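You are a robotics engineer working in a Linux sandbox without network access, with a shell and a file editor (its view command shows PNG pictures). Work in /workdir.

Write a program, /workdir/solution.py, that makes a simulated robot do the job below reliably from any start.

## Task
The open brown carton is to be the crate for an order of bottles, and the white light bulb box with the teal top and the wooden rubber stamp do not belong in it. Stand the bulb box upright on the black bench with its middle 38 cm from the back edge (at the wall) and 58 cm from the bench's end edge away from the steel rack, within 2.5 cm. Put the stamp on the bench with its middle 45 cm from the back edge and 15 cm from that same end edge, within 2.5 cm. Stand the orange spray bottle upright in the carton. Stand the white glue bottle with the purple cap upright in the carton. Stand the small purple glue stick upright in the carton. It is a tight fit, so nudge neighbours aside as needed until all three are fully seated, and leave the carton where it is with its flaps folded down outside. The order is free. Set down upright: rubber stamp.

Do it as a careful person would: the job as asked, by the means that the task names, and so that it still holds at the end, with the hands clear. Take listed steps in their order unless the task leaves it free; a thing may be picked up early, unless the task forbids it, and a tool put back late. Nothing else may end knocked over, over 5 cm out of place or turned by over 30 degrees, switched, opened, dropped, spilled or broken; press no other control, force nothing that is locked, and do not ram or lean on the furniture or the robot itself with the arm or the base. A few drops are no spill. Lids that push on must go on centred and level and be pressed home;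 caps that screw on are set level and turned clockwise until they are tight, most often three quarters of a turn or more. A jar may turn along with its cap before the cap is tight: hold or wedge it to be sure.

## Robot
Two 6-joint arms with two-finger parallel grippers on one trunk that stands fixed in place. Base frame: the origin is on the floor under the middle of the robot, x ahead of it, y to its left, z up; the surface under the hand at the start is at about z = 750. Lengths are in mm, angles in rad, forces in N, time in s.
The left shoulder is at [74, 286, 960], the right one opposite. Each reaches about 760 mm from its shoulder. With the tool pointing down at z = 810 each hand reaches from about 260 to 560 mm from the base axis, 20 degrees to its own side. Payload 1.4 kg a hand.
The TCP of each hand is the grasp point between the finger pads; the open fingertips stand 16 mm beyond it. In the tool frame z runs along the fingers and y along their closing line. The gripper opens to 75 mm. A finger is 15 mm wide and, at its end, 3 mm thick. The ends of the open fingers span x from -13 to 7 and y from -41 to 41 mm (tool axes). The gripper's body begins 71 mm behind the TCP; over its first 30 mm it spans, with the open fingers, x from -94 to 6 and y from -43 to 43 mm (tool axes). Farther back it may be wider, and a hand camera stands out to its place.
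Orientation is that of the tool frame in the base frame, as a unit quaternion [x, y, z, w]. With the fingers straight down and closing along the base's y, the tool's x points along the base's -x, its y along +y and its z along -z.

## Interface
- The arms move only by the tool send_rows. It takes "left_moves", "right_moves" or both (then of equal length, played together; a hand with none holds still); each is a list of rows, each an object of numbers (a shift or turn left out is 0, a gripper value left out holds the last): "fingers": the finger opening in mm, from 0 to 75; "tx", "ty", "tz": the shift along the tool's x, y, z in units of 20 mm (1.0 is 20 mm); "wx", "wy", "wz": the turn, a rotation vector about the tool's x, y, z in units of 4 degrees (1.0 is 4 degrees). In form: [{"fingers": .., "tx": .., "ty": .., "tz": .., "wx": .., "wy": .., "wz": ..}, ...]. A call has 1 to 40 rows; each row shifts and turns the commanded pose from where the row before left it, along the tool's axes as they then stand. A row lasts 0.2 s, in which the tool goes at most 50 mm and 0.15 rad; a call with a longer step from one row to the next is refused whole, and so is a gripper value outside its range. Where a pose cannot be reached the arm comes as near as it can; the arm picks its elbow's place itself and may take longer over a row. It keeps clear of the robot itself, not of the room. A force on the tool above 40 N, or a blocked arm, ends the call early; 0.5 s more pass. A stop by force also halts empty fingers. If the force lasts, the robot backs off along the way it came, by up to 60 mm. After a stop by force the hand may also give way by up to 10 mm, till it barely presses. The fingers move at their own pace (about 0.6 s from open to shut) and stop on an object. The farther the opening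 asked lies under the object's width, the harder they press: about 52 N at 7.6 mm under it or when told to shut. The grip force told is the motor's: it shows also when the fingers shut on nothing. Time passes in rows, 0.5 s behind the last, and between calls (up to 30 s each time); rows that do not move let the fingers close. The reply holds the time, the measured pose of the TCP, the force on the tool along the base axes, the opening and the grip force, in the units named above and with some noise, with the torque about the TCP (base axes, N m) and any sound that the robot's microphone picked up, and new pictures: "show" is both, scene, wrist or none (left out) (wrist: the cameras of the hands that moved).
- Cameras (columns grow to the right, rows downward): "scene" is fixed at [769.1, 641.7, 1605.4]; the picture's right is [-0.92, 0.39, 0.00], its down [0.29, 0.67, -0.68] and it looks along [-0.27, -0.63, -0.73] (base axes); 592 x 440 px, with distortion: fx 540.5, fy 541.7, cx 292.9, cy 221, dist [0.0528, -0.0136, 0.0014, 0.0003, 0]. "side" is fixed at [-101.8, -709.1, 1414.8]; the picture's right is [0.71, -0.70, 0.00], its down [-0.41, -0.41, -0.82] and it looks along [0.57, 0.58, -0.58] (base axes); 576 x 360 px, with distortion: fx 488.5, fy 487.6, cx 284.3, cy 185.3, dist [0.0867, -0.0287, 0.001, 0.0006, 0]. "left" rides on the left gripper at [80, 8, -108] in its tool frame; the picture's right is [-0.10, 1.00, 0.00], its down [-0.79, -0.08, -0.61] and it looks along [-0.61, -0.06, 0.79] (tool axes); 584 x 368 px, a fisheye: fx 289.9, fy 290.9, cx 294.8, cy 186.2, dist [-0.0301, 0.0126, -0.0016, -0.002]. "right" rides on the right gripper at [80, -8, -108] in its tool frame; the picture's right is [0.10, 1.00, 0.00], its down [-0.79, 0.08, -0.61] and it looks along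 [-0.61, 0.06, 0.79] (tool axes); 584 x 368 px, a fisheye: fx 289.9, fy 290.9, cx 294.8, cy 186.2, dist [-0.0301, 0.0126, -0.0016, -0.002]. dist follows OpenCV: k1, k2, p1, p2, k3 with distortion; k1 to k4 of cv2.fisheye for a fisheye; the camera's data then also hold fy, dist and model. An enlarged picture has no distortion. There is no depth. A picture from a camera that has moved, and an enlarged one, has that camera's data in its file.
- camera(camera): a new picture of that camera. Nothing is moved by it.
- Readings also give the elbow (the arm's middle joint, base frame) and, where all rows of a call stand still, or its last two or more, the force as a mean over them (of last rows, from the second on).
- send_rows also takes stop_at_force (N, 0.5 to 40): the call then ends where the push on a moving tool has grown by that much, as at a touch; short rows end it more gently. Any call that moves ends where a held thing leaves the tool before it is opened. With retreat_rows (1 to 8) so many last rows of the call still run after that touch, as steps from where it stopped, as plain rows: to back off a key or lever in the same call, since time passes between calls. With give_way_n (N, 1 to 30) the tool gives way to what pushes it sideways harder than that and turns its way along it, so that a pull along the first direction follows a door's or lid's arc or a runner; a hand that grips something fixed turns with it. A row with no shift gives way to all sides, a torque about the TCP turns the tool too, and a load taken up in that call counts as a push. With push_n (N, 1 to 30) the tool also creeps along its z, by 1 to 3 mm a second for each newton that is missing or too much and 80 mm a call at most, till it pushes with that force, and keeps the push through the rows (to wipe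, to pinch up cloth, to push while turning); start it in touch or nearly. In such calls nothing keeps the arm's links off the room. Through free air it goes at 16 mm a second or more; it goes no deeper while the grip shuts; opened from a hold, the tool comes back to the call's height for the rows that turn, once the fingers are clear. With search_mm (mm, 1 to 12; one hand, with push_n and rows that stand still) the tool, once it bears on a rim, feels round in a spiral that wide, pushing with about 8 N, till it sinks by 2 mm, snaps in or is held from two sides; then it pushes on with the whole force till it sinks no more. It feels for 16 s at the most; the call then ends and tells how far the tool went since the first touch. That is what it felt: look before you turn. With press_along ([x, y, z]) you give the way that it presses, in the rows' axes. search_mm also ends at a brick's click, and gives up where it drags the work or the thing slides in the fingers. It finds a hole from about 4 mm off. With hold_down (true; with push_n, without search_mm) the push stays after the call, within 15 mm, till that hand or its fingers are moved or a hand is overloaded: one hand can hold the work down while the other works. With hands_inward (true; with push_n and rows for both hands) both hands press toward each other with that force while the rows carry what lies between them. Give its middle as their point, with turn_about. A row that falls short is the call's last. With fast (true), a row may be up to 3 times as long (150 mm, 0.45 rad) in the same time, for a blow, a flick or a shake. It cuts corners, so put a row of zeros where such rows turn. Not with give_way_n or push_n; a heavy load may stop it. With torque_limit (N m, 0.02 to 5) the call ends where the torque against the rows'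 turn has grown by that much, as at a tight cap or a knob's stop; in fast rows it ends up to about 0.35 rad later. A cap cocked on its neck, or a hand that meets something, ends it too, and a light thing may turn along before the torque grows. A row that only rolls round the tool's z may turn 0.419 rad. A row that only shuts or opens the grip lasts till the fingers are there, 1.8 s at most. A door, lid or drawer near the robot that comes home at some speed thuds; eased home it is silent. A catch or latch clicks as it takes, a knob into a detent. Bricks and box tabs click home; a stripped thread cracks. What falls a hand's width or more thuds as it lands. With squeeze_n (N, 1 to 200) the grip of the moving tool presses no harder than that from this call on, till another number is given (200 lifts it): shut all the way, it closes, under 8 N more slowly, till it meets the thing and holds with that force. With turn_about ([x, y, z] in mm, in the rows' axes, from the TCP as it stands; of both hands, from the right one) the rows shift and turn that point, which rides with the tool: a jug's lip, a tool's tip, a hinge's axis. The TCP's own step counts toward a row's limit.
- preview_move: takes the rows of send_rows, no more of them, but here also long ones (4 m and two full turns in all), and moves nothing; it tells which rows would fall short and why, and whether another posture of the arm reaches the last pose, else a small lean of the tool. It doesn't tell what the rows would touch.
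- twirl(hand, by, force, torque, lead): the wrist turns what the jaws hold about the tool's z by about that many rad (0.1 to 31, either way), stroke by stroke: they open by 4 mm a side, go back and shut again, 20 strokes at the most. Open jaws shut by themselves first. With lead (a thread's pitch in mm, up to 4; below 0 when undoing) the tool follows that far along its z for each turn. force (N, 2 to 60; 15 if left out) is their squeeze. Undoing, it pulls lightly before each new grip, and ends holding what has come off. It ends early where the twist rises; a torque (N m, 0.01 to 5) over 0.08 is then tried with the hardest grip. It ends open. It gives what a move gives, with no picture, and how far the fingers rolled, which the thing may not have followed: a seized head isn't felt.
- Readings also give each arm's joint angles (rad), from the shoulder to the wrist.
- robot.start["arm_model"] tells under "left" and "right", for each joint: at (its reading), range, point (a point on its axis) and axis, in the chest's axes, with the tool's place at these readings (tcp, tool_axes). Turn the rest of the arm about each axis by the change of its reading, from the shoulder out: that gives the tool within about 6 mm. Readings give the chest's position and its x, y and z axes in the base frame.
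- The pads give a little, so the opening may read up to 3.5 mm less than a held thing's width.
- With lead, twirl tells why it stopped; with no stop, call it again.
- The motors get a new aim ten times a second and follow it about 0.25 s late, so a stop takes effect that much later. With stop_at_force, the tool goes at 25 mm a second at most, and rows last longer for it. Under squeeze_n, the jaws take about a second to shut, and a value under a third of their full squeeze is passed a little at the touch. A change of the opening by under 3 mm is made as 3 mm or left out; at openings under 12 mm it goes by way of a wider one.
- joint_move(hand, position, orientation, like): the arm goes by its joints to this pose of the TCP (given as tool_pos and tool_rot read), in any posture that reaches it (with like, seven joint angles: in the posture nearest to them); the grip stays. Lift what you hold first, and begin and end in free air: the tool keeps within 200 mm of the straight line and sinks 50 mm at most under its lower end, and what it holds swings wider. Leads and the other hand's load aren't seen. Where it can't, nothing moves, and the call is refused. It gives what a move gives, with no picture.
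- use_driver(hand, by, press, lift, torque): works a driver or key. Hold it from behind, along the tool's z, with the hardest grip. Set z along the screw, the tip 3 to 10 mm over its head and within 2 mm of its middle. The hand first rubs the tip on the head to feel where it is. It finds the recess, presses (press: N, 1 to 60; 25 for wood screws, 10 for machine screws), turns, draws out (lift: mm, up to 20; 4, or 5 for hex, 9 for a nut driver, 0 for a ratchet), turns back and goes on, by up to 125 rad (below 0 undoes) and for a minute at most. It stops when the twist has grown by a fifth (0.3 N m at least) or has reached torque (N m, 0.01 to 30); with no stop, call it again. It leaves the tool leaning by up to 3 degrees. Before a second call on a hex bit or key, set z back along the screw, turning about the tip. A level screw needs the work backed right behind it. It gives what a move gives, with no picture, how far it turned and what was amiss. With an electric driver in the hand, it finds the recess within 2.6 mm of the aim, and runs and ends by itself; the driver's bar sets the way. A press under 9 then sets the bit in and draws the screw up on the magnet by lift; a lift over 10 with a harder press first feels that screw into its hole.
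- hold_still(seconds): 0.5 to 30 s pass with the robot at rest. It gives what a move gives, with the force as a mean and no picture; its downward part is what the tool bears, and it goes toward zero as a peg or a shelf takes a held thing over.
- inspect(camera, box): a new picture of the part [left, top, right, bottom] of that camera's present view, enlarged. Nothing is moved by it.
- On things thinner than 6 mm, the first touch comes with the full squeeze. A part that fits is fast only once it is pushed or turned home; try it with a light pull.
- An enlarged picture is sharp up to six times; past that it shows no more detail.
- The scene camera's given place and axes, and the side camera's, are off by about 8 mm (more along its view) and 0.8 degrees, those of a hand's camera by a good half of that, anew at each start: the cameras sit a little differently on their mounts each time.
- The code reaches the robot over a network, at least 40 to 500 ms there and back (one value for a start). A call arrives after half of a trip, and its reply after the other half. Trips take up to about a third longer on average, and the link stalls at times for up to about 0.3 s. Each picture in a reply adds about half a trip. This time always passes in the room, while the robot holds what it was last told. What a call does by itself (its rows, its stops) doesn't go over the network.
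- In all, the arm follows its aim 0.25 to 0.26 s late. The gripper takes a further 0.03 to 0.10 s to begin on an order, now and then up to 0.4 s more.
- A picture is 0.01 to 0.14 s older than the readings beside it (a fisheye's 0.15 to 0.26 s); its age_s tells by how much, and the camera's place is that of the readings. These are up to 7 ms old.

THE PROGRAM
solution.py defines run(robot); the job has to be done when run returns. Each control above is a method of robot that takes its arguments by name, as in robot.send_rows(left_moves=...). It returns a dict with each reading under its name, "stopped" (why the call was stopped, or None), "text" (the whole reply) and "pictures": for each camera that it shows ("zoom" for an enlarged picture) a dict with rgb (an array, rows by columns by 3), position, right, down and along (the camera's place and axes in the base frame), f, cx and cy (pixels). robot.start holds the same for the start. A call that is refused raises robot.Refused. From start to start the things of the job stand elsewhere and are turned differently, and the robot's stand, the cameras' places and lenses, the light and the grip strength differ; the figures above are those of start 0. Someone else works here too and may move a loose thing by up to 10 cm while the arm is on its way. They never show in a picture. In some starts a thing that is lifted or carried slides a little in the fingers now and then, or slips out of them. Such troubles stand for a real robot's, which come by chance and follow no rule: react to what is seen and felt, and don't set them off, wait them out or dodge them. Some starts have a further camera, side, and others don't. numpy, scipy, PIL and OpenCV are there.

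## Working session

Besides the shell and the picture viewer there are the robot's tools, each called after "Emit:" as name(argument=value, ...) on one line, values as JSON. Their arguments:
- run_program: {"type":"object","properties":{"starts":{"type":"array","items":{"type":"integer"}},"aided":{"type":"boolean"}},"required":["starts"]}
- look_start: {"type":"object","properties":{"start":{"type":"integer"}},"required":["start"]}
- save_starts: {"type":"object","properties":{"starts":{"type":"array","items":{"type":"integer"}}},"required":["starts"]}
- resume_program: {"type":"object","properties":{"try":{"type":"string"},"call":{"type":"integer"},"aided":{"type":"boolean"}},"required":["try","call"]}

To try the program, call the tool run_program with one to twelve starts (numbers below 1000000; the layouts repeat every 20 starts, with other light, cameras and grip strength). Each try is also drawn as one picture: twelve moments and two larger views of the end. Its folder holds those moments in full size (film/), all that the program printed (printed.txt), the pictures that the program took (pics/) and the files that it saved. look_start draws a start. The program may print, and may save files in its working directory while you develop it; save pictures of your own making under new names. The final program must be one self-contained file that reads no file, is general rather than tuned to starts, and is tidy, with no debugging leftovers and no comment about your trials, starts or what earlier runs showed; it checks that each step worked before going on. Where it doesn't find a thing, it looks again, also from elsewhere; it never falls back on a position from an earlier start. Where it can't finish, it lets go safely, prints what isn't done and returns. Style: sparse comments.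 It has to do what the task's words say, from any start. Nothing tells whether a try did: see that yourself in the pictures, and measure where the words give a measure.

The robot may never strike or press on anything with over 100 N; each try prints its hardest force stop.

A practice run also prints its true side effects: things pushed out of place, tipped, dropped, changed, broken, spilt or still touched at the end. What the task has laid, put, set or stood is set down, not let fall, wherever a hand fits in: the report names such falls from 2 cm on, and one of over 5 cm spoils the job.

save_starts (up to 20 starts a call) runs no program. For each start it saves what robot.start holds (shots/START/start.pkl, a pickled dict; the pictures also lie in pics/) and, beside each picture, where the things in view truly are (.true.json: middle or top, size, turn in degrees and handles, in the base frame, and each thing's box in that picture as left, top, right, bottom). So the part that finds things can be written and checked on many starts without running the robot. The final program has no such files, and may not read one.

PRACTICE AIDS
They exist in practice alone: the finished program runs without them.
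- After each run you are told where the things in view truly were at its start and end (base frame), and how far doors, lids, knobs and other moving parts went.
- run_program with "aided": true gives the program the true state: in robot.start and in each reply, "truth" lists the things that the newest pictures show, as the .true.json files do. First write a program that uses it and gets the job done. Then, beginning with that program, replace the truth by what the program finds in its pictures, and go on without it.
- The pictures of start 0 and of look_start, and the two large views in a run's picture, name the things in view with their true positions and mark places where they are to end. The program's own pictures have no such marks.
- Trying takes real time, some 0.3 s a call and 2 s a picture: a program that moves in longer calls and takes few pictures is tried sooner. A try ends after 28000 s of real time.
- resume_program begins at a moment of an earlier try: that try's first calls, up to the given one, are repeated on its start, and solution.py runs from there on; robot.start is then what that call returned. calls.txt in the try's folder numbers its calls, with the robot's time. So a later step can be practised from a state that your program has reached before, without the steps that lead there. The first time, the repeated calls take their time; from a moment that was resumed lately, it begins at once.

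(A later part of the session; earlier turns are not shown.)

```bash
cd /workdir && cat parts/1_geometry.py parts/2_shapes.py
```

```text
"""Takes a bulb box and a stamp out of a carton and packs three bottles into it.

Outlines of simple solid models are fitted to the pictures. The same fit calibrates the
cameras and the arms, so that grips and paths can be planned against the models.
Lengths are in mm and angles in rad; poses are 4 x 4 matrices, or stacks of them.
"""
import itertools
from dataclasses import dataclass, replace
from functools import lru_cache

import cv2
import numpy as np
from scipy.sparse.csgraph import dijkstra
from scipy.spatial import ConvexHull
from scipy.spatial.transform import Rotation
from scipy.special import expit

DEG = np.pi / 180
X, Y, Z = range(3)
BENCH_Z = 750.0


class Trouble(Exception):
    """A step did not work; the job goes on from a new look at the bench."""


# ---------------------------------------------------------------- poses

def shift(x=0.0, y=0.0, z=0.0):
    offset = np.stack(np.broadcast_arrays(x, y, z), -1)
    pose = np.tile(np.eye(4), offset.shape[:-1] + (1, 1))
    pose[..., :3, 3] = offset
    return pose


def turn(axis, angle):
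    i, j = (axis + 1) % 3, (axis + 2) % 3
    pose = np.tile(np.eye(4), np.shape(angle) + (1, 1))
    pose[..., i, i] = pose[..., j, j] = np.cos(angle)
    pose[..., j, i] = np.sin(angle)
    pose[..., i, j] = -np.sin(angle)
    return pose


def inverse(pose):
    return np.linalg.inv(pose)


def apply(pose, points):
    return points @ np.swapaxes(pose[..., :3, :3], -1, -2) + pose[..., None, :3, 3]


def nudge(pose, step):
    """Shifts a pose and turns it about its own origin, both in the outer axes."""
    step = np.asarray(step, float)
    spin = Rotation.from_rotvec(step[..., 3:].reshape(-1, 3)).as_matrix()
    spun = spin.reshape(step.shape[:-1] + (3, 3)) @ pose[..., :3, :3]
    moved = np.tile(np.eye(4), spun.shape[:-2] + (1, 1))
    moved[..., :3, :3] = spun
    moved[..., :3, 3] = pose[..., :3, 3] + step[..., :3]
    return moved


def between(start, end):
    """The step for which nudge(start, step) is end."""
    spin = end[..., :3, :3] @ np.swapaxes(start[..., :3, :3], -1, -2)
    vector = Rotation.from_matrix(spin.reshape(-1, 3, 3)).as_rotvec()
    return np.concatenate([end[..., :3, 3] - start[..., :3, 3], vector.reshape(spin.shape[:-1])], -1)


def norm(vectors):
    return np.linalg.norm(vectors, axis=-1)


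def unit(vectors):
    return vectors / norm(vectors)[..., None]


def lean(pose):
    return np.arccos(np.clip(pose[..., Z, Z], -1, 1))


def heading(pose):
    return np.arctan2(pose[..., Y, X], pose[..., X, X])


def combinations(*values):
    return [grid.ravel() for grid in np.meshgrid(*values, indexing="ij")]


def pointing(azimuth, tilt):
    """The tool with its fingers tilted from straight down toward an azimuth."""
    return turn(Z, azimuth) @ turn(Y, np.pi - np.asarray(tilt))


# ---------------------------------------------------------------- arm kinematics

SIDES = {"left": 1, "right": -1}
JOINT_LOW = np.array([-1.5, -1.535, 0.42, -1.535, 0.035, -2.059])
JOINT_HIGH = np.array([1.9, 2.059, 2.9, 1.535, 3.106, 2.059])
UPPER_ARM, FOREARM, WRIST_DROP = 264.0, (245.0, 60.0), 74.0
WRIST_TO_TCP = np.array([44.0, 0.0, 166.3])


def arm_base(hand):
    return np.array([60.0, 300.0 * SIDES[hand], 960.0])


def link_poses(hand, joints):
    """Poses of the upper arm, the forearm, the wrist and the tool."""
    side = SIDES[hand]
    swing, shoulder, elbow, pitch, yaw, roll = np.moveaxis(joints, -1, 0)
    upper = shift(*arm_base(hand)) @ turn(Z, -side * swing) @ shift(20) @ turn(Y, shoulder)
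    fore = upper @ shift(z=UPPER_ARM) @ turn(Y, elbow - np.pi / 2)
    wrist = fore @ shift(FOREARM[0], 0, FOREARM[1]) @ turn(Y, pitch - np.pi / 2)
    tool = (wrist @ shift(z=-WRIST_DROP) @ turn(X, side * (yaw - np.pi / 2)) @ turn(Z, side * roll)
            @ turn(Y, np.pi) @ shift(*WRIST_TO_TCP))
    return upper, fore, wrist, tool


def joints_for(hand, tool):
    """Joint angles with the elbow up; NaN where the pose is out of reach."""
    side = SIDES[hand]
    centre = tool[..., :3, 3] - tool[..., :3, :3] @ WRIST_TO_TCP - arm_base(hand)
    azimuth = np.arctan2(centre[..., Y], centre[..., X])
    local = turn(Z, -azimuth) @ tool @ turn(Y, np.pi)
    pitch = np.arctan2(local[..., X, Z], local[..., Z, Z])
    yaw = np.arcsin(np.clip(-local[..., Y, Z], -1, 1))
    roll = np.arctan2(local[..., Y, X], local[..., Y, Y])
    out = norm(centre[..., :2]) - 20 + WRIST_DROP * np.sin(pitch)
    up = centre[..., Z] + WRIST_DROP * np.cos(pitch)
    fore = np.hypot(*FOREARM)
    cosine = (out ** 2 + up ** 2 - UPPER_ARM ** 2 - fore ** 2) / (2 * UPPER_ARM * fore)
    bend = np.arccos(np.where(abs(cosine) <= 1, cosine, np.nan))
    shoulder = np.arctan2(out, up) - np.arctan2(fore * np.sin(bend), UPPER_ARM + fore * np.cos(bend))
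    elbow = bend + np.arctan2(FOREARM[1], FOREARM[0])
    return np.stack([-side * azimuth, shoulder, elbow, pitch - shoulder - elbow + np.pi,
                     np.pi / 2 + side * yaw, side * roll], -1)


def joint_room(joints):
    return np.nan_to_num(np.minimum(joints - JOINT_LOW, JOINT_HIGH - joints).min(-1), nan=-1.0)


# ---------------------------------------------------------------- solid models

CARD, ORANGE, WHITE, PURPLE, TEAL, WOOD, PLAIN, NOTHING = range(8)
FAR = 40.0


class Part:
    """A convex solid of one colour."""

    def __init__(self, colour, corners):
        corners = np.array(corners, float)
        hull = ConvexHull(corners)
        self.colour = colour
        self.corners = corners[hull.vertices]
        self.triangles = corners[hull.simplices]
        self.planes = np.unique(hull.equations.round(4), axis=0)
        self.centre = (corners.min(0) + corners.max(0)) / 2
        self.radius = norm(corners - self.centre).max()

    def distance(self, points):
        planes = self.planes.astype(points.dtype)
        return (points @ planes[:, :3].T + planes[:, 3]).max(-1)


class Solid:
    """A union of convex parts."""

    CELL = 2.0

    def __init__(self, *parts):
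        self.parts = parts
        self.corners = np.vstack([part.corners for part in parts])
        self.low, self.high = self.corners.min(0), self.corners.max(0)
        self.centre = (self.low + self.high) / 2
        self.field = None

    @lru_cache(maxsize=None)
    def skin(self, spacing):
        """Points all over the surface."""
        found = []
        for triangle in np.vstack([part.triangles for part in self.parts]):
            count = int(2 * norm(triangle - np.roll(triangle, 1, 0)).max() / spacing) + 1
            a, b = combinations(*[np.linspace(0, 1, count + 1)] * 2)
            found.append(np.stack([a, b, 1 - a - b], 1)[a + b < 1.001] @ triangle)
        points = np.vstack(found)
        points = points[np.min([part.distance(points) for part in self.parts], 0) > -0.5]
        points = points[np.argsort(-norm(points - self.centre), kind="stable")]
        return points[np.unique((points // spacing).astype(int), axis=0, return_index=True)[1]]

    def distance(self, points):
        """Signed distance from the surface, up to FAR."""
        if len(self.parts) == 1 and len(self.parts[0].planes) <= 6:
            return np.minimum(self.parts[0].distance(points), FAR)
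        if self.field is None:
            axes = [np.arange(a - FAR, b + FAR + self.CELL, self.CELL, dtype=np.float32)
                    for a, b in zip(self.low, self.high)]
            layers = np.stack(np.meshgrid(*axes, indexing="ij"), -1)
            self.field = np.minimum([np.min([part.distance(layer) for part in self.parts], 0)
                                     for layer in layers], FAR)
        cells = np.rint((points - self.low + FAR) / self.CELL).astype(np.int32)
        inside = ((cells >= 0) & (cells < self.field.shape)).all(-1)
        distance = np.full(inside.shape, FAR)
        distance[inside] = self.field[tuple(cells[inside].T)]
        return distance


def block(xs, ys, zs):
    return list(itertools.product(xs, ys, zs))


def ring(z, half_x, half_y=None, power=2.0):
    angle = np.arange(24) * 15 * DEG
    cos, sin = np.cos(angle), np.sin(angle)
    scale = (abs(cos) ** power + abs(sin) ** power) ** (-1 / power)
    return np.stack([half_x * cos * scale, (half_y or half_x) * sin * scale, np.full(24, z)], 1)


def loft(*rings):
    return np.vstack([ring(*sizes) for sizes in rings])


def slab(half_y, *outline):
    return [(x, y, z) for x, z in outline for y in (-half_y, half_y)]


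def carton_parts():
    yield Part(CARD, block((-87.5, 87.5), (-52.5, 52.5), (0, 3)))
    for s in (-1, 1):
        yield Part(CARD, block((-87.5, 87.5), (49.5 * s, 52.7 * s), (0, 121.5)))
        yield Part(CARD, block((84.5 * s, 87.6 * s), (-52.5, 52.5), (0, 118.5)))
        yield Part(CARD, [(x, y * s, z) for x in (-86, 86)
                          for y, z in ((50.6, 120.8), (53.1, 121.3), (63.4, 71.5), (65.9, 72))])
        yield Part(CARD, [(x * s, y, z) for y in (-48.2, 48.2)
                          for x, z in ((85.4, 118), (87.9, 118.4), (98.4, 68), (100.9, 68.6))])


KNOB_Z, KNOB_RADIUS = 62.0, 15.8
SOLIDS = {
    "carton": Solid(*carton_parts()),
    "box": Solid(Part(TEAL, block((-30.2, 30.2), (-30.2, 30.2), (0, 20.5))),
                 Part(WHITE, block((-30.2, 30.2), (-30.2, 30.2), (20.5, 109.5))),
                 Part(TEAL, block((-27.5, 27.5), (-27.5, 27.5), (108, 109.8)))),
    "stamp": Solid(Part(WOOD, loft((47, 11.5), *[(KNOB_Z + KNOB_RADIUS * np.sin(a), KNOB_RADIUS * np.cos(a))
                                                 for a in np.arange(-20, 81, 20) * DEG])),
                   Part(WOOD, loft((32, 6.5), (47, 11.5))),
                   Part(WOOD, loft((18, 10), (32, 6.5))),
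                   Part(WOOD, loft((3, 30.3, 14.5, 12), (16.3, 30.3, 14.5, 12), (18, 28.6, 12.8, 12))),
                   Part(PLAIN, block((-28, 28), (-12.5, 12.5), (0, 3)))),
    "stick": Solid(Part(WHITE, loft((0, 12.3), (59, 12.3))),
                   Part(PURPLE, loft((59, 12.5), (94.3, 12.5), (96.5, 9.8)))),
    "glue": Solid(Part(WHITE, loft((0, 30.5, 19.3, 2.7), (5, 33.2, 21.2, 2.7), (95.5, 33.2, 21.2, 2.7),
                                   (106.5, 27.3, 18, 2.5), (133, 10))),
                  Part(PURPLE, loft((132.8, 14.6), (147.6, 14.6))),
                  Part(PURPLE, loft((147.6, 8), (174.5, 3.4)))),
    "spray": Solid(Part(ORANGE, loft((0, 37, 23, 2.6), (4, 41.1, 26.2, 2.6), (79, 41.1, 26.2, 2.6),
                                     (95, 35.3, 22.2, 2.4), (138, 13.5))),
                   Part(ORANGE, loft((135, 13.5), (164, 13.5))),
                   Part(ORANGE, loft((162.7, 16.4), (180, 16.4))),
                   Part(ORANGE, loft((180, 10.7), (198, 10.7))),
                   Part(WHITE, slab(11.6, (-44.4, 205), (-44.4, 221.5), (-41, 224), (17.5, 223),
                                    (30.4, 215.6), (33, 207.6), (14.4, 193.5), (-10, 193.5))),
                   Part(WHITE, slab(11.6, (14.4, 193.5), (33, 207.6), (39, 185), (33.2, 181.4))),
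                   Part(ORANGE, block((-57.3, -44.4), (-7.5, 7.5), (206.4, 221.4))),
                   Part(ORANGE, slab(6.2, (-39.5, 202), (-30.7, 200), (-39.3, 177), (-46.6, 175))),
                   Part(ORANGE, slab(6.2, (-39.3, 177), (-46.6, 175), (-43.5, 155.7), (-38.6, 155.7)))),
}
CARTON_INSIDE = np.array([84.5, 49.5])
CARTON_FLOOR, CARTON_RIM = 3.2, 121.5


@dataclass
class Thing:
    label: str
    colour: int
    period: int  # degrees of turn after which it looks the same
    sides: int = 180  # degrees from one side that it can lie on to the next
    weight: float = 0.0
    balance_z: float = 0.0
    squeeze: float = 200.0
    spare: float = 13.0  # room left at each finger


THINGS = {
    "carton": Thing("carton", CARD, 180),
    "box": Thing("bulb box", TEAL, 90, 90, 0.5, 55, squeeze=25),
    "stamp": Thing("rubber stamp", WOOD, 180, 180, 0.5, 30, spare=7.5),
    "stick": Thing("glue stick", PURPLE, 1, 15, 0.3, 48, squeeze=35),
    "glue": Thing("glue bottle", PURPLE, 180, 180, 2.8, 60),
    "spray": Thing("spray bottle", ORANGE, 360, 180, 5.4, 70),
}


def finger_parts(side):
    def part(*levels):
        return Part(PLAIN, [(x, side * y, z) for z, slanted, rib, straight, thick in levels
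                            for x, y in ((slanted, 0), (slanted, 3.5), (rib, thick),
                                         (straight, thick), (straight, 0))])
    tip, pad, middle, root = (16, -7, -5, 5, 3.5), (-14, -29, -20, 8, 7.5), (-40, -50, -25, 10, 19), \
        (-56, -76, -60, 12, 23)
    return (part(tip, pad), part(pad, middle), part(middle, root),
            Part(PLAIN, block((-100, 12), (0, 23 * side), (-56, -70))))


FINGERS = {side: Solid(*finger_parts(side)) for side in (-1, 1)}
PALM = Solid(Part(PLAIN, block((-94, 6), (-43, 43), (-66, -101))),
             Part(PLAIN, block((-96, -70), (-16, 16), (-101, -122))),
             Part(PLAIN, loft((-101, 31), (-200, 31)) - [44, 0, 0]))
HAND_CAMERA = Solid(Part(PLAIN, block((-15, 80), (-13, 13), (-113, -126))),
                    Part(PLAIN, slab(20, (71, -116), (87, -100), (104, -117), (87, -134))))
UPPER_ARM_BODY = Solid(Part(PLAIN, block((-42, 42), (-42, 42), (-45, 300))))
FOREARM_BODY = Solid(Part(PLAIN, slab(40, (-42, -35), (-42, 50), (0, 98), (280, 98), (280, 25), (35, -35))))
WRIST_BODY = Solid(Part(PLAIN, slab(36, (-35, 35), (35, 35), (100, -40), (100, -106), (30, -106), (-35, -35))))
TRUNK = (Solid(Part(PLAIN, block((-80, 160), (-450, 450), (800, 853)))),
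         Solid(Part(PLAIN, block((-115, -5), (-55, 55), (850, 1900)))),
         *[Solid(Part(PLAIN, block((15, 105), (255 * side, 345 * side), (850, 1000)))) for side in (-1, 1)])

# The bench's frame: the origin is the corner between the back edge and the free end edge.
BENCH_DEPTH = 800.0
RACK = Solid(Part(PLAIN, block((-350, 0), (-1500, -790), (0, 1000))))
WALL = Solid(Part(PLAIN, block((0, 100), (-2000, 1000), (0, 1500))))
GOALS = {"box": shift(-380, -580), "stamp": shift(-450, -150)}
ELBOW_ROOM = Solid(Part(PLAIN, loft((0, 75), (100, 75))))
BOTTLES = ("stick", "glue", "spray")
```

```bash
cd /workdir && cat parts/3_vision.py
```

```text
# ---------------------------------------------------------------- pictures

def grey_gains(rgb):
    """Channel gains that make the picture's commonest near-grey neutral."""
    pixels = cv2.blur(rgb, (5, 5)).astype(np.float32)[::3, ::3].reshape(-1, 3)
    logs = np.log(pixels[(pixels.mean(1) > 20) & (pixels.max(1) < 245)] + 2)
    logs -= logs.mean(1, keepdims=True)
    cast = np.zeros(3)
    for radius in (0.25, 0.15, 0.08, 0.05, 0.05):
        near = norm(logs - cast) < radius
        if near.sum() > 20:
            cast = logs[near].mean(0)
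    return np.exp(-cast).astype(np.float32)


def tints(pixels):
    logs = np.log(pixels + 6)
    return logs[..., 0] - logs[..., 1], logs[..., 1] - logs[..., 2], pixels.mean(-1)


def likeness(pixels, colour):
    """How well pixels agree with a model colour, from 0 to 1."""
    red, yellow, light = tints(pixels)
    if colour == CARD:
        return (expit((red - 0.08) / 0.03) * expit((0.55 - red) / 0.06)
                * expit((yellow - 0.15) / 0.05) * expit((1.0 - yellow) / 0.15))
    if colour == ORANGE:
        return expit((red - 0.2) / 0.04) * expit((yellow - 0.7) / 0.15) * expit((light - 18) / 4)
    if colour == WHITE:
        return expit((0.38 - np.hypot(red, yellow)) / 0.05) * expit((light - 28) / 6)
    if colour == PURPLE:
        return expit((red - 0.12) / 0.05) * expit((-yellow - 0.3) / 0.07)
    if colour == TEAL:
        return expit((-red - 0.2) / 0.04) * expit((0.12 - yellow) / 0.04)
    return (expit((red - 0.2) / 0.03) * expit((0.6 - red) / 0.05)
            * expit((yellow - 0.2) / 0.05) * expit((0.95 - yellow) / 0.08))


def cast_rays(bodies, rays):
    """Depth, colour and body of the first hit; the bodies are (solid, pose in the camera)."""
    depth = np.full(len(rays), np.inf)
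    colour, owner = np.full(len(rays), NOTHING), np.full(len(rays), -1)
    for index, (solid, pose) in enumerate(bodies):
        eye, local = inverse(pose)[:3, 3], rays @ pose[:3, :3]
        for part in solid.parts:
            offset = part.centre - eye
            near = np.nonzero(offset @ offset - (local @ offset) ** 2 < part.radius ** 2)[0]
            if not len(near):
                continue
            slope = local[near] @ part.planes[:, :3].T + 1e-12
            reach = -(part.planes[:, :3] @ eye + part.planes[:, 3]) / slope
            enter = np.where(slope < 0, reach, -np.inf).max(1)
            hit = (enter < np.where(slope > 0, reach, np.inf).min(1)) & (enter > 0) & (enter < depth[near])
            near = near[hit]
            depth[near], colour[near], owner[near] = enter[hit], part.colour, index
    return depth, colour, owner


@dataclass
class Outline:
    """Points on a body's visible outline: in its own frame, and in the picture."""
    points: np.ndarray
    pixels: np.ndarray
    normals: np.ndarray
    depth: np.ndarray
    colour: np.ndarray

    def __len__(self):
        return len(self.depth)

    def __getitem__(self, keep):
        return Outline(*[field[keep] for field in vars(self).values()])


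class View:
    """One picture, with the arms' readings at that time."""

    def __init__(self, camera, picture, gains, joints, openings):
        self.camera, self.joints, self.openings = camera, joints, openings
        self.image = picture["rgb"].astype(np.float32) * gains
        self.size = np.array(self.image.shape[1::-1])
        self.focal = np.array([picture["f"], picture.get("fy", picture["f"])])
        self.middle = np.array([picture["cx"], picture["cy"]])
        self.lens, self.dist = picture.get("model"), picture.get("dist")
        self.unsteadiness = np.repeat([0.6, 0.12 * DEG] if camera in SIDES else [0.2, 0.01 * DEG], 3)
        self.pose = None

    def distort(self, flat):
        square = (flat ** 2).sum(-1, keepdims=True)
        if self.lens == "fisheye":
            return flat * np.polyval([*self.dist[::-1], 1], square)
        if self.lens == "radial":
            k1, k2, p1, p2, k3 = self.dist
            square = np.minimum(square, 1.0)
            return (flat * (np.polyval([k3, k2, k1, 1], square) + 2 * (flat @ [p2, p1])[..., None])
                    + square * [p2, p1])
        return flat

    def project(self, points):
        if self.lens == "fisheye":
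            off = norm(points[..., :2]) + 1e-9
            flat = points[..., :2] * (np.minimum(np.arctan2(off, points[..., Z]), 1.5) / off)[..., None]
        else:
            flat = points[..., :2] / np.maximum(points[..., Z:], 1e-3)
        return self.distort(flat) * self.focal + self.middle

    def rays(self, pixels):
        flat = wanted = (pixels - self.middle) / self.focal
        for _ in range(4):
            flat = flat + wanted - self.distort(flat)
        if self.lens == "fisheye":
            angle = norm(flat)[:, None] + 1e-9
            return np.hstack([flat * np.sin(angle) / angle, np.cos(angle)])
        return unit(np.hstack([flat, np.ones((len(flat), 1))]))

    def shows(self, pixels):
        inside = ((pixels > 4) & (pixels < self.size - 5)).all(-1)
        return inside & (norm(pixels - self.middle) < self.focal[0]) if self.lens == "fisheye" else inside

    def sample(self, pixels, image=None):
        return cv2.remap(self.image if image is None else image, pixels.astype(np.float32), None,
                         cv2.INTER_LINEAR, borderMode=cv2.BORDER_REPLICATE)

    def silhouette(self, part, pose, spacing):
        corners = apply(pose, part.corners)
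        ahead = unit(corners.mean(0))
        if ahead[Z] < 0.2 or (corners @ ahead).min() < 10:
            return None
        right = unit(np.cross([0, 1, 0], ahead))
        flat = corners @ np.stack([right, np.cross(ahead, right)], 1) / (corners @ ahead)[:, None]
        loop = cv2.convexHull((1000 * flat).astype(np.float32), returnPoints=False)[:, 0]
        loop = np.append(loop, loop[0])
        run = np.append(0, np.cumsum(norm(np.diff(unit(corners[loop]), axis=0)))) * self.focal[0]
        marks = np.arange(spacing / 2, run[-1], spacing)
        edge = np.searchsorted(run, marks) - 1
        along = np.diff(part.corners[loop], axis=0)[edge]
        points = part.corners[loop[edge]] + along * ((marks - run[edge]) / np.diff(run)[edge])[:, None]
        seen = apply(pose, points)
        pixels = self.project(seen)
        tangent = self.project(apply(pose, points + 0.01 * along)) - pixels + 1e-12
        return points, pixels, unit(tangent[:, ::-1] * [1, -1]), norm(seen), np.full(len(seen), part.colour)

    def outline(self, bodies, index):
        """Where that body's colours end in this picture, if the bodies lie as given."""
        solid, pose = bodies[index]
        extent = norm(solid.high - solid.low) * self.focal[0] / norm(apply(pose, solid.centre[None])[0])
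        pieces = [self.silhouette(part, pose, np.clip(extent / 40, 2, 9))
                  for part in solid.parts if part.colour != PLAIN]
        pieces = [piece for piece in pieces if piece is not None]
        if not pieces:
            return []
        line = Outline(*[np.concatenate(field) for field in zip(*pieces)])
        line = line[self.shows(line.pixels)]
        if not len(line):
            return []
        probes = line.pixels + np.array([-1.2, 1.2, 4.0])[:, None, None] * line.normals
        depth, colour, owner = [a.reshape(3, -1) for a in cast_rays(bodies, self.rays(probes.reshape(-1, 2)))]
        own = (owner[0] == index) & (colour[0] == line.colour) & (depth[0] > line.depth - 40)
        behind = (depth[1:] > line.depth - 6).all(0) | ((owner[1] == index) & (line.colour != WHITE))
        return line[own & behind & (colour[1] != line.colour)]

    def edges(self, line, spread):
        """How far along each normal the colour truly ends, and the evidence for it."""
        reach = np.ceil(min(2.2 * np.max(spread), 45)) + 2
        steps = np.arange(-reach, reach + 0.1, 0.5)
        probes = line.pixels[:, None] + steps[:, None] * line.normals[:, None]
        across = line.normals[:, None, ::-1] * [1, -1]
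        profile = sum(self.sample(probes + k * across) for k in (-1, 0, 1)) / 3
        alike = np.zeros(profile.shape[:2])
        for colour in np.unique(line.colour):
            alike[line.colour == colour] = likeness(profile[line.colour == colour], colour)
        drop = profile[:, 2:-6] - profile[:, 6:-2]
        contrast, steps, scale = norm(drop), steps[4:-4], 3 + 0.1 * profile[:, 2:-6].mean(-1)
        by_light = np.isin(line.colour, (WHITE, WOOD))[:, None]
        darker = np.where((line.colour == WOOD)[:, None], contrast, drop.mean(-1))
        ends = np.maximum(1 - alike[:, 8:], by_light * expit(3 * (darker / scale - 1.2)))
        evidence = alike[:, :-8] * ends * contrast / (contrast + 1.7 * scale)
        best = (evidence * np.exp(-0.2 * (steps / np.reshape(spread, (-1, 1))) ** 2)).argmax(1)
        rows = np.arange(len(line))
        window = np.clip(best[:, None] + np.arange(-2, 3), 1, len(steps) - 2)
        peak = window[rows, contrast[rows[:, None], window].argmax(1)]
        before, at, after = (contrast[rows, peak + k] for k in (-1, 0, 1))
        fine = np.clip(0.5 * (before - after) / np.minimum(before - 2 * at + after, -1e-6), -1, 1)
        return steps[peak] + 0.5 * fine, np.clip(evidence[rows, best] / 0.35, 0, 1)

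    def patches(self, colour):
        """Middles and areas of the patches of a colour."""
        mask = (likeness(cv2.blur(self.image, (3, 3)), colour) > 0.5).astype(np.uint8)
        _, _, stats, middles = cv2.connectedComponentsWithStats(mask)
        return middles[1:], stats[1:, cv2.CC_STAT_AREA]

    def match(self, bodies, index, reach):
        """How well a body's colours agree with the picture, and the shift that suits them best."""
        solid, pose = bodies[index]
        corners = self.project(apply(pose, solid.corners))
        if not self.shows(corners).any():
            return np.nan, np.zeros(2)
        step = max(1.0, np.ptp(corners, axis=0).max() / 32)
        pad = int(reach / step) + 1
        axes = [np.arange(low - (pad + 4) * step, high + (pad + 4) * step, step)
                for low, high in zip(corners.min(0), corners.max(0))]
        wide = np.stack(np.meshgrid(*axes), -1)
        grid = wide[pad:-pad, pad:-pad]
        _, colour, owner = [a.reshape(grid.shape[:2])
                            for a in cast_rays(bodies, self.rays(grid.reshape(-1, 2)))]
        seen, shown, scores = self.sample(wide), self.shows(grid), []
        for shade in {part.colour for part in solid.parts} - {PLAIN}:
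            own = ((owner == index) & (colour == shade) & shown).astype(np.float32)
            near, far = (cv2.dilate(own, np.ones((n, n), np.uint8)) for n in (3, 7))
            border = (far - near) * (colour != shade) * shown
            if own.sum() > 10 and border.any():
                template = own / own.sum() - border / border.sum()
                scores.append(cv2.matchTemplate(likeness(seen, shade), template, cv2.TM_CCORR))
        if not scores:
            return np.nan, np.zeros(2)
        _, score, _, best = cv2.minMaxLoc((np.mean(scores, 0) + np.min(scores, 0)) / 2)
        return score, (np.array(best) - pad) * step
```

```bash
cd /workdir && cat parts/4_world.py
```

```text
# ---------------------------------------------------------------- what is known of the bench

def spread_of(across, up, tilt, spin):
    return np.array([across, across, up, tilt * DEG, tilt * DEG, spin * DEG])


STANDING, LOOSE = spread_of(8, 0.3, 0.2, 12), spread_of(10, 6, 8, 12)
HELD, DRIFT = spread_of(2, 2, 1.5, 2), spread_of(0.4, 0, 0, 0.2)


def moved(value, step):
    return nudge(value, step) if value.ndim == 2 else value + step


def camera_pose(picture):
    pose = np.eye(4)
    pose[:3] = np.stack([picture[key] for key in ("right", "down", "along", "position")], 1)
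    return pose


def read_joints(reply, hand):
    return np.delete(reply[f"{hand}_joint angles"], 2)


def hand_bodies(tool, opening):
    return [(PALM, tool), (HAND_CAMERA, tool)] + [
        (finger, tool @ shift(y=side * opening / 2)) for side, finger in FINGERS.items()]


def middle_of(name, pose):
    return apply(pose, SOLIDS[name].centre[None])[0]


def bottom_of(name, pose):
    return apply(pose, SOLIDS[name].corners)[:, Z].min()


def lying(name, degrees=360):
    """The thing on one side after another, centred over the origin."""
    poses = turn(X, 90 * DEG) @ turn(Z, np.arange(0, degrees, THINGS[name].sides) * DEG)
    return [shift(*-middle_of(name, pose)[:2], -bottom_of(name, pose)) @ pose for pose in poses]


class World:
    """A Kalman filter over the cameras, the arms' errors and the things' poses."""

    def __init__(self, state=(), covariance=np.zeros((0, 0))):
        self.state, self.covariance = dict(state), covariance.copy()

    def copy(self):
        return World(self.state, self.covariance)

    def adopt(self, other):
        self.state, self.covariance = other.state, other.covariance

    def mount_cameras(self, start):
        for camera, picture in start["pictures"].items():
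            if camera in SIDES:
                tool = link_poses(camera, read_joints(start, camera))[-1]
                self.add(camera, inverse(tool) @ camera_pose(picture), spread_of(3.5, 4, 0.45, 0.45))
                self.add((camera, "base"), np.eye(4), spread_of(8, 8, 0.1, 0.1))
                self.add((camera, "joints"), np.zeros(6), np.array([1, 1.2, 1.2, 3, 3, 3]) * DEG)
            else:
                self.add(camera, camera_pose(picture), spread_of(8, 8, 0.7, 0.7))

    def slot(self, key):
        return 6 * list(self.state).index(key) + np.arange(6)

    def add(self, key, value, spread):
        self.drop(key)
        self.state[key] = value
        self.covariance = np.pad(self.covariance, (0, 6))
        self.loosen(key, spread)

    def drop(self, key):
        if key in self.state:
            self.covariance = np.delete(np.delete(self.covariance, self.slot(key), 0), self.slot(key), 1)
            del self.state[key]

    def loosen(self, key, spread):
        self.covariance[self.slot(key), self.slot(key)] += spread ** 2

    @property
    def things(self):
        return {name: self.state[name] for name in THINGS if name in self.state}

    def links(self, hand, joints):
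        """True poses of the links and the tool at these readings."""
        base = self.state[hand, "base"]
        return [base @ pose for pose in link_poses(hand, joints + self.state[hand, "joints"])]

    def joints(self, hand, tool):
        """The readings at which the tool truly has this pose."""
        return joints_for(hand, inverse(self.state[hand, "base"]) @ tool) - self.state[hand, "joints"]

    def arm_bodies(self, hand, joints, opening):
        *links, tool = self.links(hand, joints)
        return list(zip((UPPER_ARM_BODY, FOREARM_BODY, WRIST_BODY), links)) + hand_bodies(tool, opening)

    def eye(self, view):
        pose = self.state[view.camera]
        if view.camera in SIDES:
            pose = self.links(view.camera, view.joints[view.camera])[-1] @ pose
        return nudge(pose, self.state.get(view, np.zeros(6)))

    def eye_slopes(self, view):
        slopes, pose = np.zeros((6, len(self.covariance))), self.eye(view)
        for key in (view, view.camera, (view.camera, "base"), (view.camera, "joints")):
            if key in self.state:
                varied = World({**self.state, key: moved(self.state[key], 1e-4 * np.eye(6))})
                slopes[:, self.slot(key)] = between(pose, varied.eye(view)).T / 1e-4
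        return slopes

    def scenery(self, view, eye):
        """The things, then the robot's parts, with their poses in the camera's frame."""
        bodies = [(SOLIDS[name], pose) for name, pose in self.things.items()]
        for hand in SIDES:
            bodies += [(solid, pose) for solid, pose in
                       self.arm_bodies(hand, view.joints[hand], view.openings[hand])
                       if hand != view.camera or solid is PALM or solid in FINGERS.values()]
        bodies += [(solid, np.eye(4)) for solid in TRUNK]
        return [(solid, inverse(eye) @ pose) for solid, pose in bodies]

    def outlines(self, view, names):
        """Each thing's outline, and the slopes of its points along their normals over the state."""
        eye, eye_slopes = self.eye(view), self.eye_slopes(view)
        bodies = self.scenery(view, eye)
        for name in names:
            line = view.outline(bodies, list(self.things).index(name))
            if len(line) < 8:
                continue
            pose = self.state[name]
            points = apply(pose, line.points)
            probes = view.project(apply(inverse(eye), points + 0.01 * np.eye(3)[:, None]))
            slope = ((probes - line.pixels) * line.normals).sum(-1).T / 0.01
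            slopes = -np.hstack([slope, np.cross(points - eye[:3, 3], slope)]) @ eye_slopes
            slopes[:, self.slot(name)] += np.hstack([slope, np.cross(points - pose[:3, 3], slope)])
            yield name, line, slopes

    def fit(self, views, names):
        """Fits the outlines of these things. Gives the share of each outline that was found."""
        for view in views:
            self.add(view, np.zeros(6), view.unsteadiness)
        prior, knowledge = dict(self.state), np.linalg.inv(self.covariance)
        change, information, shares = np.zeros(len(knowledge)), knowledge, {}
        for attempt in range(7):
            rows, settled = [], attempt > 0
            for view in views:
                for name, line, slopes in self.outlines(view, names):
                    noise = np.hypot(0.5, 0.5 * view.focal[0] / line.depth)
                    doubt = np.sqrt(((slopes @ self.covariance) * slopes).sum(1)) * 0.5 ** attempt
                    settled &= np.median(doubt / noise) < 2
                    offset, evidence = view.edges(line, np.hypot(doubt, 2 * noise))
                    rows.append((slopes, offset + slopes @ change, noise, doubt, evidence,
                                 np.full(len(line), min(1.0, 40 / len(line))), np.full(len(line), name)))
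            if not rows:
                break
            slopes, offset, noise, doubt, evidence, worth, owner = map(np.concatenate, zip(*rows))
            for narrowing in (1.5, 1.0, 0.7, 0.5, 0.35, 0.25):
                width = np.hypot(narrowing * doubt, 1.5 * noise)
                weight = worth * evidence / noise ** 2 / (1 + ((offset - slopes @ change) / width) ** 2) ** 2
                information = knowledge + (slopes.T * weight) @ slopes
                change = np.linalg.solve(information, slopes.T @ (weight * offset))
            self.state = {key: moved(value, step) for (key, value), step in zip(prior.items(), change.reshape(-1, 6))}
            found = evidence * (abs(offset - slopes @ change) < 2.5 * noise)
            shares = {name: (found @ (worth * (owner == name)) + 3) / (worth[owner == name].sum() + 6)
                      for name in names if worth[owner == name].sum() >= 15}
            if settled:
                break
        self.covariance = np.linalg.inv(information)
        for view in views:
            view.pose = self.eye(view)
            self.drop(view)
        return shares

    def agreement(self, name, views):
        index = list(self.things).index(name)
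        scores = [view.match(self.scenery(view, self.eye(view)), index, 1)[0] for view in views]
        return np.nanmean(scores) if np.isfinite(scores).any() else 0.0

    def in_carton(self, points):
        if "carton" not in self.state:
            return False
        local = apply(inverse(self.state["carton"]), points[..., None, :])[..., 0, :2]
        return (abs(local) < CARTON_INSIDE).all(-1)

    def floor_at(self, point):
        return BENCH_Z + CARTON_FLOOR * self.in_carton(point)

    def height(self, name):
        pose = self.state[name]
        return bottom_of(name, pose) - self.floor_at(middle_of(name, pose))

    def stands(self, name):
        return lean(self.state[name]) < 6 * DEG and abs(self.height(name)) < 8

    def lies(self, name):
        return abs(lean(self.state[name]) - 90 * DEG) < 10 * DEG and abs(self.height(name)) < 8

    def guesses(self, name, view, rests):
        """Scored poses at which a thing would explain a patch of its colour."""
        solid, thing, eye = SOLIDS[name], THINGS[name], self.eye(view)
        keys = [part.corners for part in solid.parts if part.colour == thing.colour]
        keys = keys if name == "box" else [np.vstack(keys)]
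        bodies = self.scenery(view, eye)
        carton = bodies[:int(name != "carton")]
        middles, areas = view.patches(thing.colour)
        taken = cast_rays(bodies, view.rays(middles))[1] == thing.colour if len(areas) else []
        patches = [(middle, area) for middle, area, known in zip(middles, areas, taken) if area > 12 and not known]

        def reached(pixel, height):
            ray = eye[:3, :3] @ view.rays(pixel[None])[0]
            return eye[:3, 3] + ray * (height - eye[Z, 3]) / min(ray[Z], -1e-3)

        for (middle, area), rest, key in itertools.product(patches, rests, keys):
            mark, girth = (key.min(0) + key.max(0))[None] / 2, np.sort(np.ptp(key, axis=0))
            height = BENCH_Z + apply(rest, mark)[0, Z]
            point = reached(middle, height)
            scale = view.focal[0] / norm(point - eye[:3, 3])
            if name == "stamp" and self.in_carton(point):
                continue
            if not (within_reach(name, point) and 0.06 < area / (girth[1] * girth[2] * scale ** 2) < 6):
                continue
            for yaw in np.arange(0, thing.period if lean(rest) < 0.1 else 360, 22.5) * DEG:
                turned = turn(Z, yaw) @ rest
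                placed = shift(*(point - apply(turned, mark)[0])) @ turned
                score, slide = view.match(carton + [(solid, inverse(eye) @ placed)], len(carton),
                                          0.3 * girth[2] * scale + 2)
                if score > 0.2:
                    spot = reached(middle + slide, height)
                    yield score, shift(*(spot - point) + [0, 0, self.floor_at(spot) - BENCH_Z]) @ placed

    def knob_guesses(self, views):
        """Scored poses in the carton at which a light ball stands out against the dark."""
        places = combinations(np.arange(-69, 70, 3), np.arange(-33, 34, 3))
        poses = self.state["carton"] @ shift(*places, CARTON_FLOOR)
        circle, total, count = ring(0, 1)[:, :2], 0, 12
        for view in views:
            eye = self.eye(view)
            centres = apply(inverse(eye), poses[:, :3, 3] + [0, 0, KNOB_Z])
            radii = (KNOB_RADIUS * view.focal[0] / norm(centres))[:, None, None]
            rings = np.stack([view.project(centres)[:, None] + k * radii * circle for k in (0.7, 1.25)])
            depth = cast_rays(self.scenery(view, eye), view.rays(rings.reshape(-1, 2)))[0]
            seen = (view.shows(rings) & (depth.reshape(rings.shape[:3]) > norm(centres)[:, None])).all(0)
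            inner, outer = map(view.sample, rings)
            rise = np.clip(np.log((inner.mean(-1) + 6) / (outer.mean(-1) + 6)) / 0.4, -0.5, 1)
            total, count = total + (seen * rise * likeness(inner, WOOD)).sum(1), count + seen.sum(1)
        return [(score, pose @ turn(Z, yaw * DEG)) for score, pose in zip(total / count, poses)
                for yaw in range(0, 180, 45) if score > 0.25]

    def attempt(self, name, pose, spread, views):
        """Fits one thing from a guess. Gives the share of its outline that was found, and the outcome."""
        trial = self.copy()
        trial.add(name, pose, spread)
        return trial.fit(views, [name]).get(name, 0), trial

    def confirm(self, name, pose, spread, views, bonus=1.0):
        """Like attempt, with a score that is zero if the thing isn't there."""
        share, trial = self.attempt(name, pose, spread, views)
        score = share * trial.agreement(name, views) * (1 if trial.stands(name) or trial.lies(name) else 0.65)
        DEBUG and print("   guess", name, pose[:3, 3].round(), round(heading(pose) / DEG), round(lean(pose) / DEG), "share", round(share, 2), "score", round(score, 2))
        return bonus * score * (share > 0.55 and score > 0.17), trial

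    def find(self, name, views):
        """Looks for a thing where it was, and all over these pictures; it may have fallen since."""
        blank, outcomes, tried, rests = self.copy(), [], [], [np.eye(4)]
        blank.drop(name)
        if name in self.state:
            outcomes = [blank.confirm(name, self.state[name], spread, views, 1.1) for spread in (STANDING, LOOSE)]
            rests += lying(name, THINGS[name].period) if name != "carton" else []
        guesses = [guess for view in views for guess in blank.guesses(name, view, rests)]
        if name == "stamp":
            guesses += blank.knob_guesses(views)
        for _, pose in sorted(guesses, key=lambda guess: -guess[0]):
            steps = [between(pose, other) for other in tried]
            if len(tried) < 8 and not any(norm(step[:3]) < 20 and norm(step[3:]) < 0.6 for step in steps):
                tried.append(pose)
                outcomes.append(blank.confirm(name, pose, STANDING if lean(pose) < 0.1 else LOOSE, views))
        score, best = max(outcomes, key=lambda outcome: outcome[0], default=(0, None))
        if score:
            self.adopt(best)
        return score > 0

    def observe(self, views, names):
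        """Takes in new pictures. Gives the things that they confirm, and those that they contradict."""
        for name in names:
            self.loosen(name, DRIFT)
        trial = self.copy()
        shares = trial.fit(views, names)
        lost = [name for name, share in shares.items() if share < 0.5]
        DEBUG and print("   look", [view.camera for view in views], {name: round(float(share), 2) for name, share in shares.items()})
        if lost:
            trial = self.copy()
            trial.fit(views, [name for name in names if name not in lost])
        self.adopt(trial)
        return set(shares) - set(lost), lost

    def follow(self, name, slips, views):
        """Fits a held thing where it is expected, or else where it may have slipped to."""
        expected = self.state[name]
        share, trial = self.attempt(name, expected, HELD, views)
        DEBUG and print("   held", round(share, 2))
        if 0 < share < 0.82:
            others = [self.attempt(name, expected, LOOSE, views)]
            if others[0][0] < 0.75:
                ratings = [World({**self.state, name: slip}).agreement(name, views) for slip in slips]
                others += [self.attempt(name, slip, LOOSE, views) for slip in slips[np.argsort(ratings)[-3:]]]
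            best = max(others, key=lambda other: other[0])
            DEBUG and print("   held or", [round(other[0], 2) for other in others])
            if best[0] > max(share + 0.08, 0.62):
                share, trial = best
        self.add(name, trial.state[name] if share > 0.5 else expected, HELD)

    def rest(self, name):
        """A thing that was let go of nearly upright comes to stand exactly so."""
        pose, spread = self.state[name], LOOSE / 3
        if lean(pose) < 10 * DEG:
            x, y, _ = middle_of(name, pose)
            upright = shift(0, 0, self.floor_at(pose[:3, 3])) @ turn(Z, heading(pose))
            pose, spread = shift(*([x, y] - middle_of(name, upright)[:2])) @ upright, spread_of(2.5, 0.3, 0.2, 3)
        self.add(name, pose, spread)

    def bench_sight(self, view, x, y):
        """The colours at these places on the bench top, and whether they are in plain view."""
        eye = self.eye(view)
        points = apply(inverse(eye), np.stack([x, y, np.full(x.shape, BENCH_Z)], -1))
        pixels = view.project(points)
        hit = cast_rays(self.scenery(view, eye), unit(points.reshape(-1, 3)))[1].reshape(x.shape)
        return view.sample(pixels), (view.shows(pixels) & (hit == NOTHING)).astype(np.uint8)

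    def edge_map(self, views, axis, across, along):
        """How clearly the colour changes at each of these places, going along a base axis."""
        total = count = 0
        grid = np.meshgrid(across, along)
        for view in views:
            colours, seen = self.bench_sight(view, grid[axis], grid[1 - axis])
            weight = cv2.erode(seen, np.ones((3, 13), np.uint8)) * (grid[0] > self.eye(view)[axis, 3])
            change = norm(cv2.filter2D(colours, -1, np.array([[-1, -1, 0, 1, 1]]) / 2))
            total = total + weight * change / (cv2.dilate(change, np.ones((1, 21), np.uint8)) + 25)
            count = count + weight
        return total / (count + 0.5)

    def find_bench(self, views):
        """The frame at the corner between the back edge and the end edge away from the rack."""
        x, y = self.state["carton"][:2, 3]
        yaws = np.arange(-12, 12.1, 0.25) * DEG

        def lines(axis, across, along, middle):
            clarity = self.edge_map(views, axis, across, along)
            slopes = np.tan(yaws) * (1 if axis == Y else -1)
            columns = np.arange(len(across)) + np.rint(np.outer(slopes, along - middle) / 3).astype(int)[..., None]
            sums = clarity[np.arange(len(along))[:, None], np.clip(columns, 0, len(across) - 1)].sum(1)
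            return sums.max(1), across[sums.argmax(1)]

        back_score, back = lines(X, np.arange(x + 200, x + 800, 3), np.arange(y - 400, y + 400, 10), y)
        end_score, end = lines(Y, np.arange(y + 120, y + 750, 3), np.arange(x - 250, x + 400, 10), x)
        best = np.argmax(back_score + end_score)
        DEBUG and print("   bench", back[best] - x, end[best] - y, round(yaws[best] / DEG, 2), "scores", back_score[best].round(1), end_score[best].round(1))
        if min(back_score[best], end_score[best]) < 5:
            return None
        return (shift(x, y, BENCH_Z) @ turn(Z, yaws[best])
                @ shift(*np.array([back[best] - x, end[best] - y]) * np.cos(yaws[best])))

    def find_clutter(self, view, bench):
        """Low blocks over whatever else lies on the bench."""
        x, y = np.meshgrid(np.arange(25 - BENCH_DEPTH, -100, 5), np.arange(-1050, -25, 5))
        x, y = np.moveaxis(apply(bench, np.stack([x, y, 0 * x], -1))[..., :2], -1, 0)
        colours, seen = self.bench_sight(view, x, y)
        red, yellow, light = tints(cv2.blur(colours, (3, 3)))
        odd = cv2.erode(seen, np.ones((5, 5), np.uint8)) * (np.hypot(red, yellow) > 0.4) * (light > 25)
        count, labels, stats, _ = cv2.connectedComponentsWithStats(cv2.dilate(odd, np.ones((3, 3), np.uint8)))
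        for label in range(1, count):
            if stats[label, cv2.CC_STAT_AREA] > 60:
                spot = np.stack([x[labels == label], y[labels == label]], 1).astype(np.float32)
                corners = cv2.boxPoints(cv2.minAreaRect(spot))
                yield Solid(Part(PLAIN, [(*corner, BENCH_Z + z) for corner in corners for z in (0, 45)]))


def within_reach(name, point):
    """The carton stands where both arms get at it, the other things where one does."""
    reach = [norm(point[:2] - arm_base(hand)[:2]) for hand in SIDES]
    return point[X] > 100 and (max(reach) if name == "carton" else min(reach)) < 850
```

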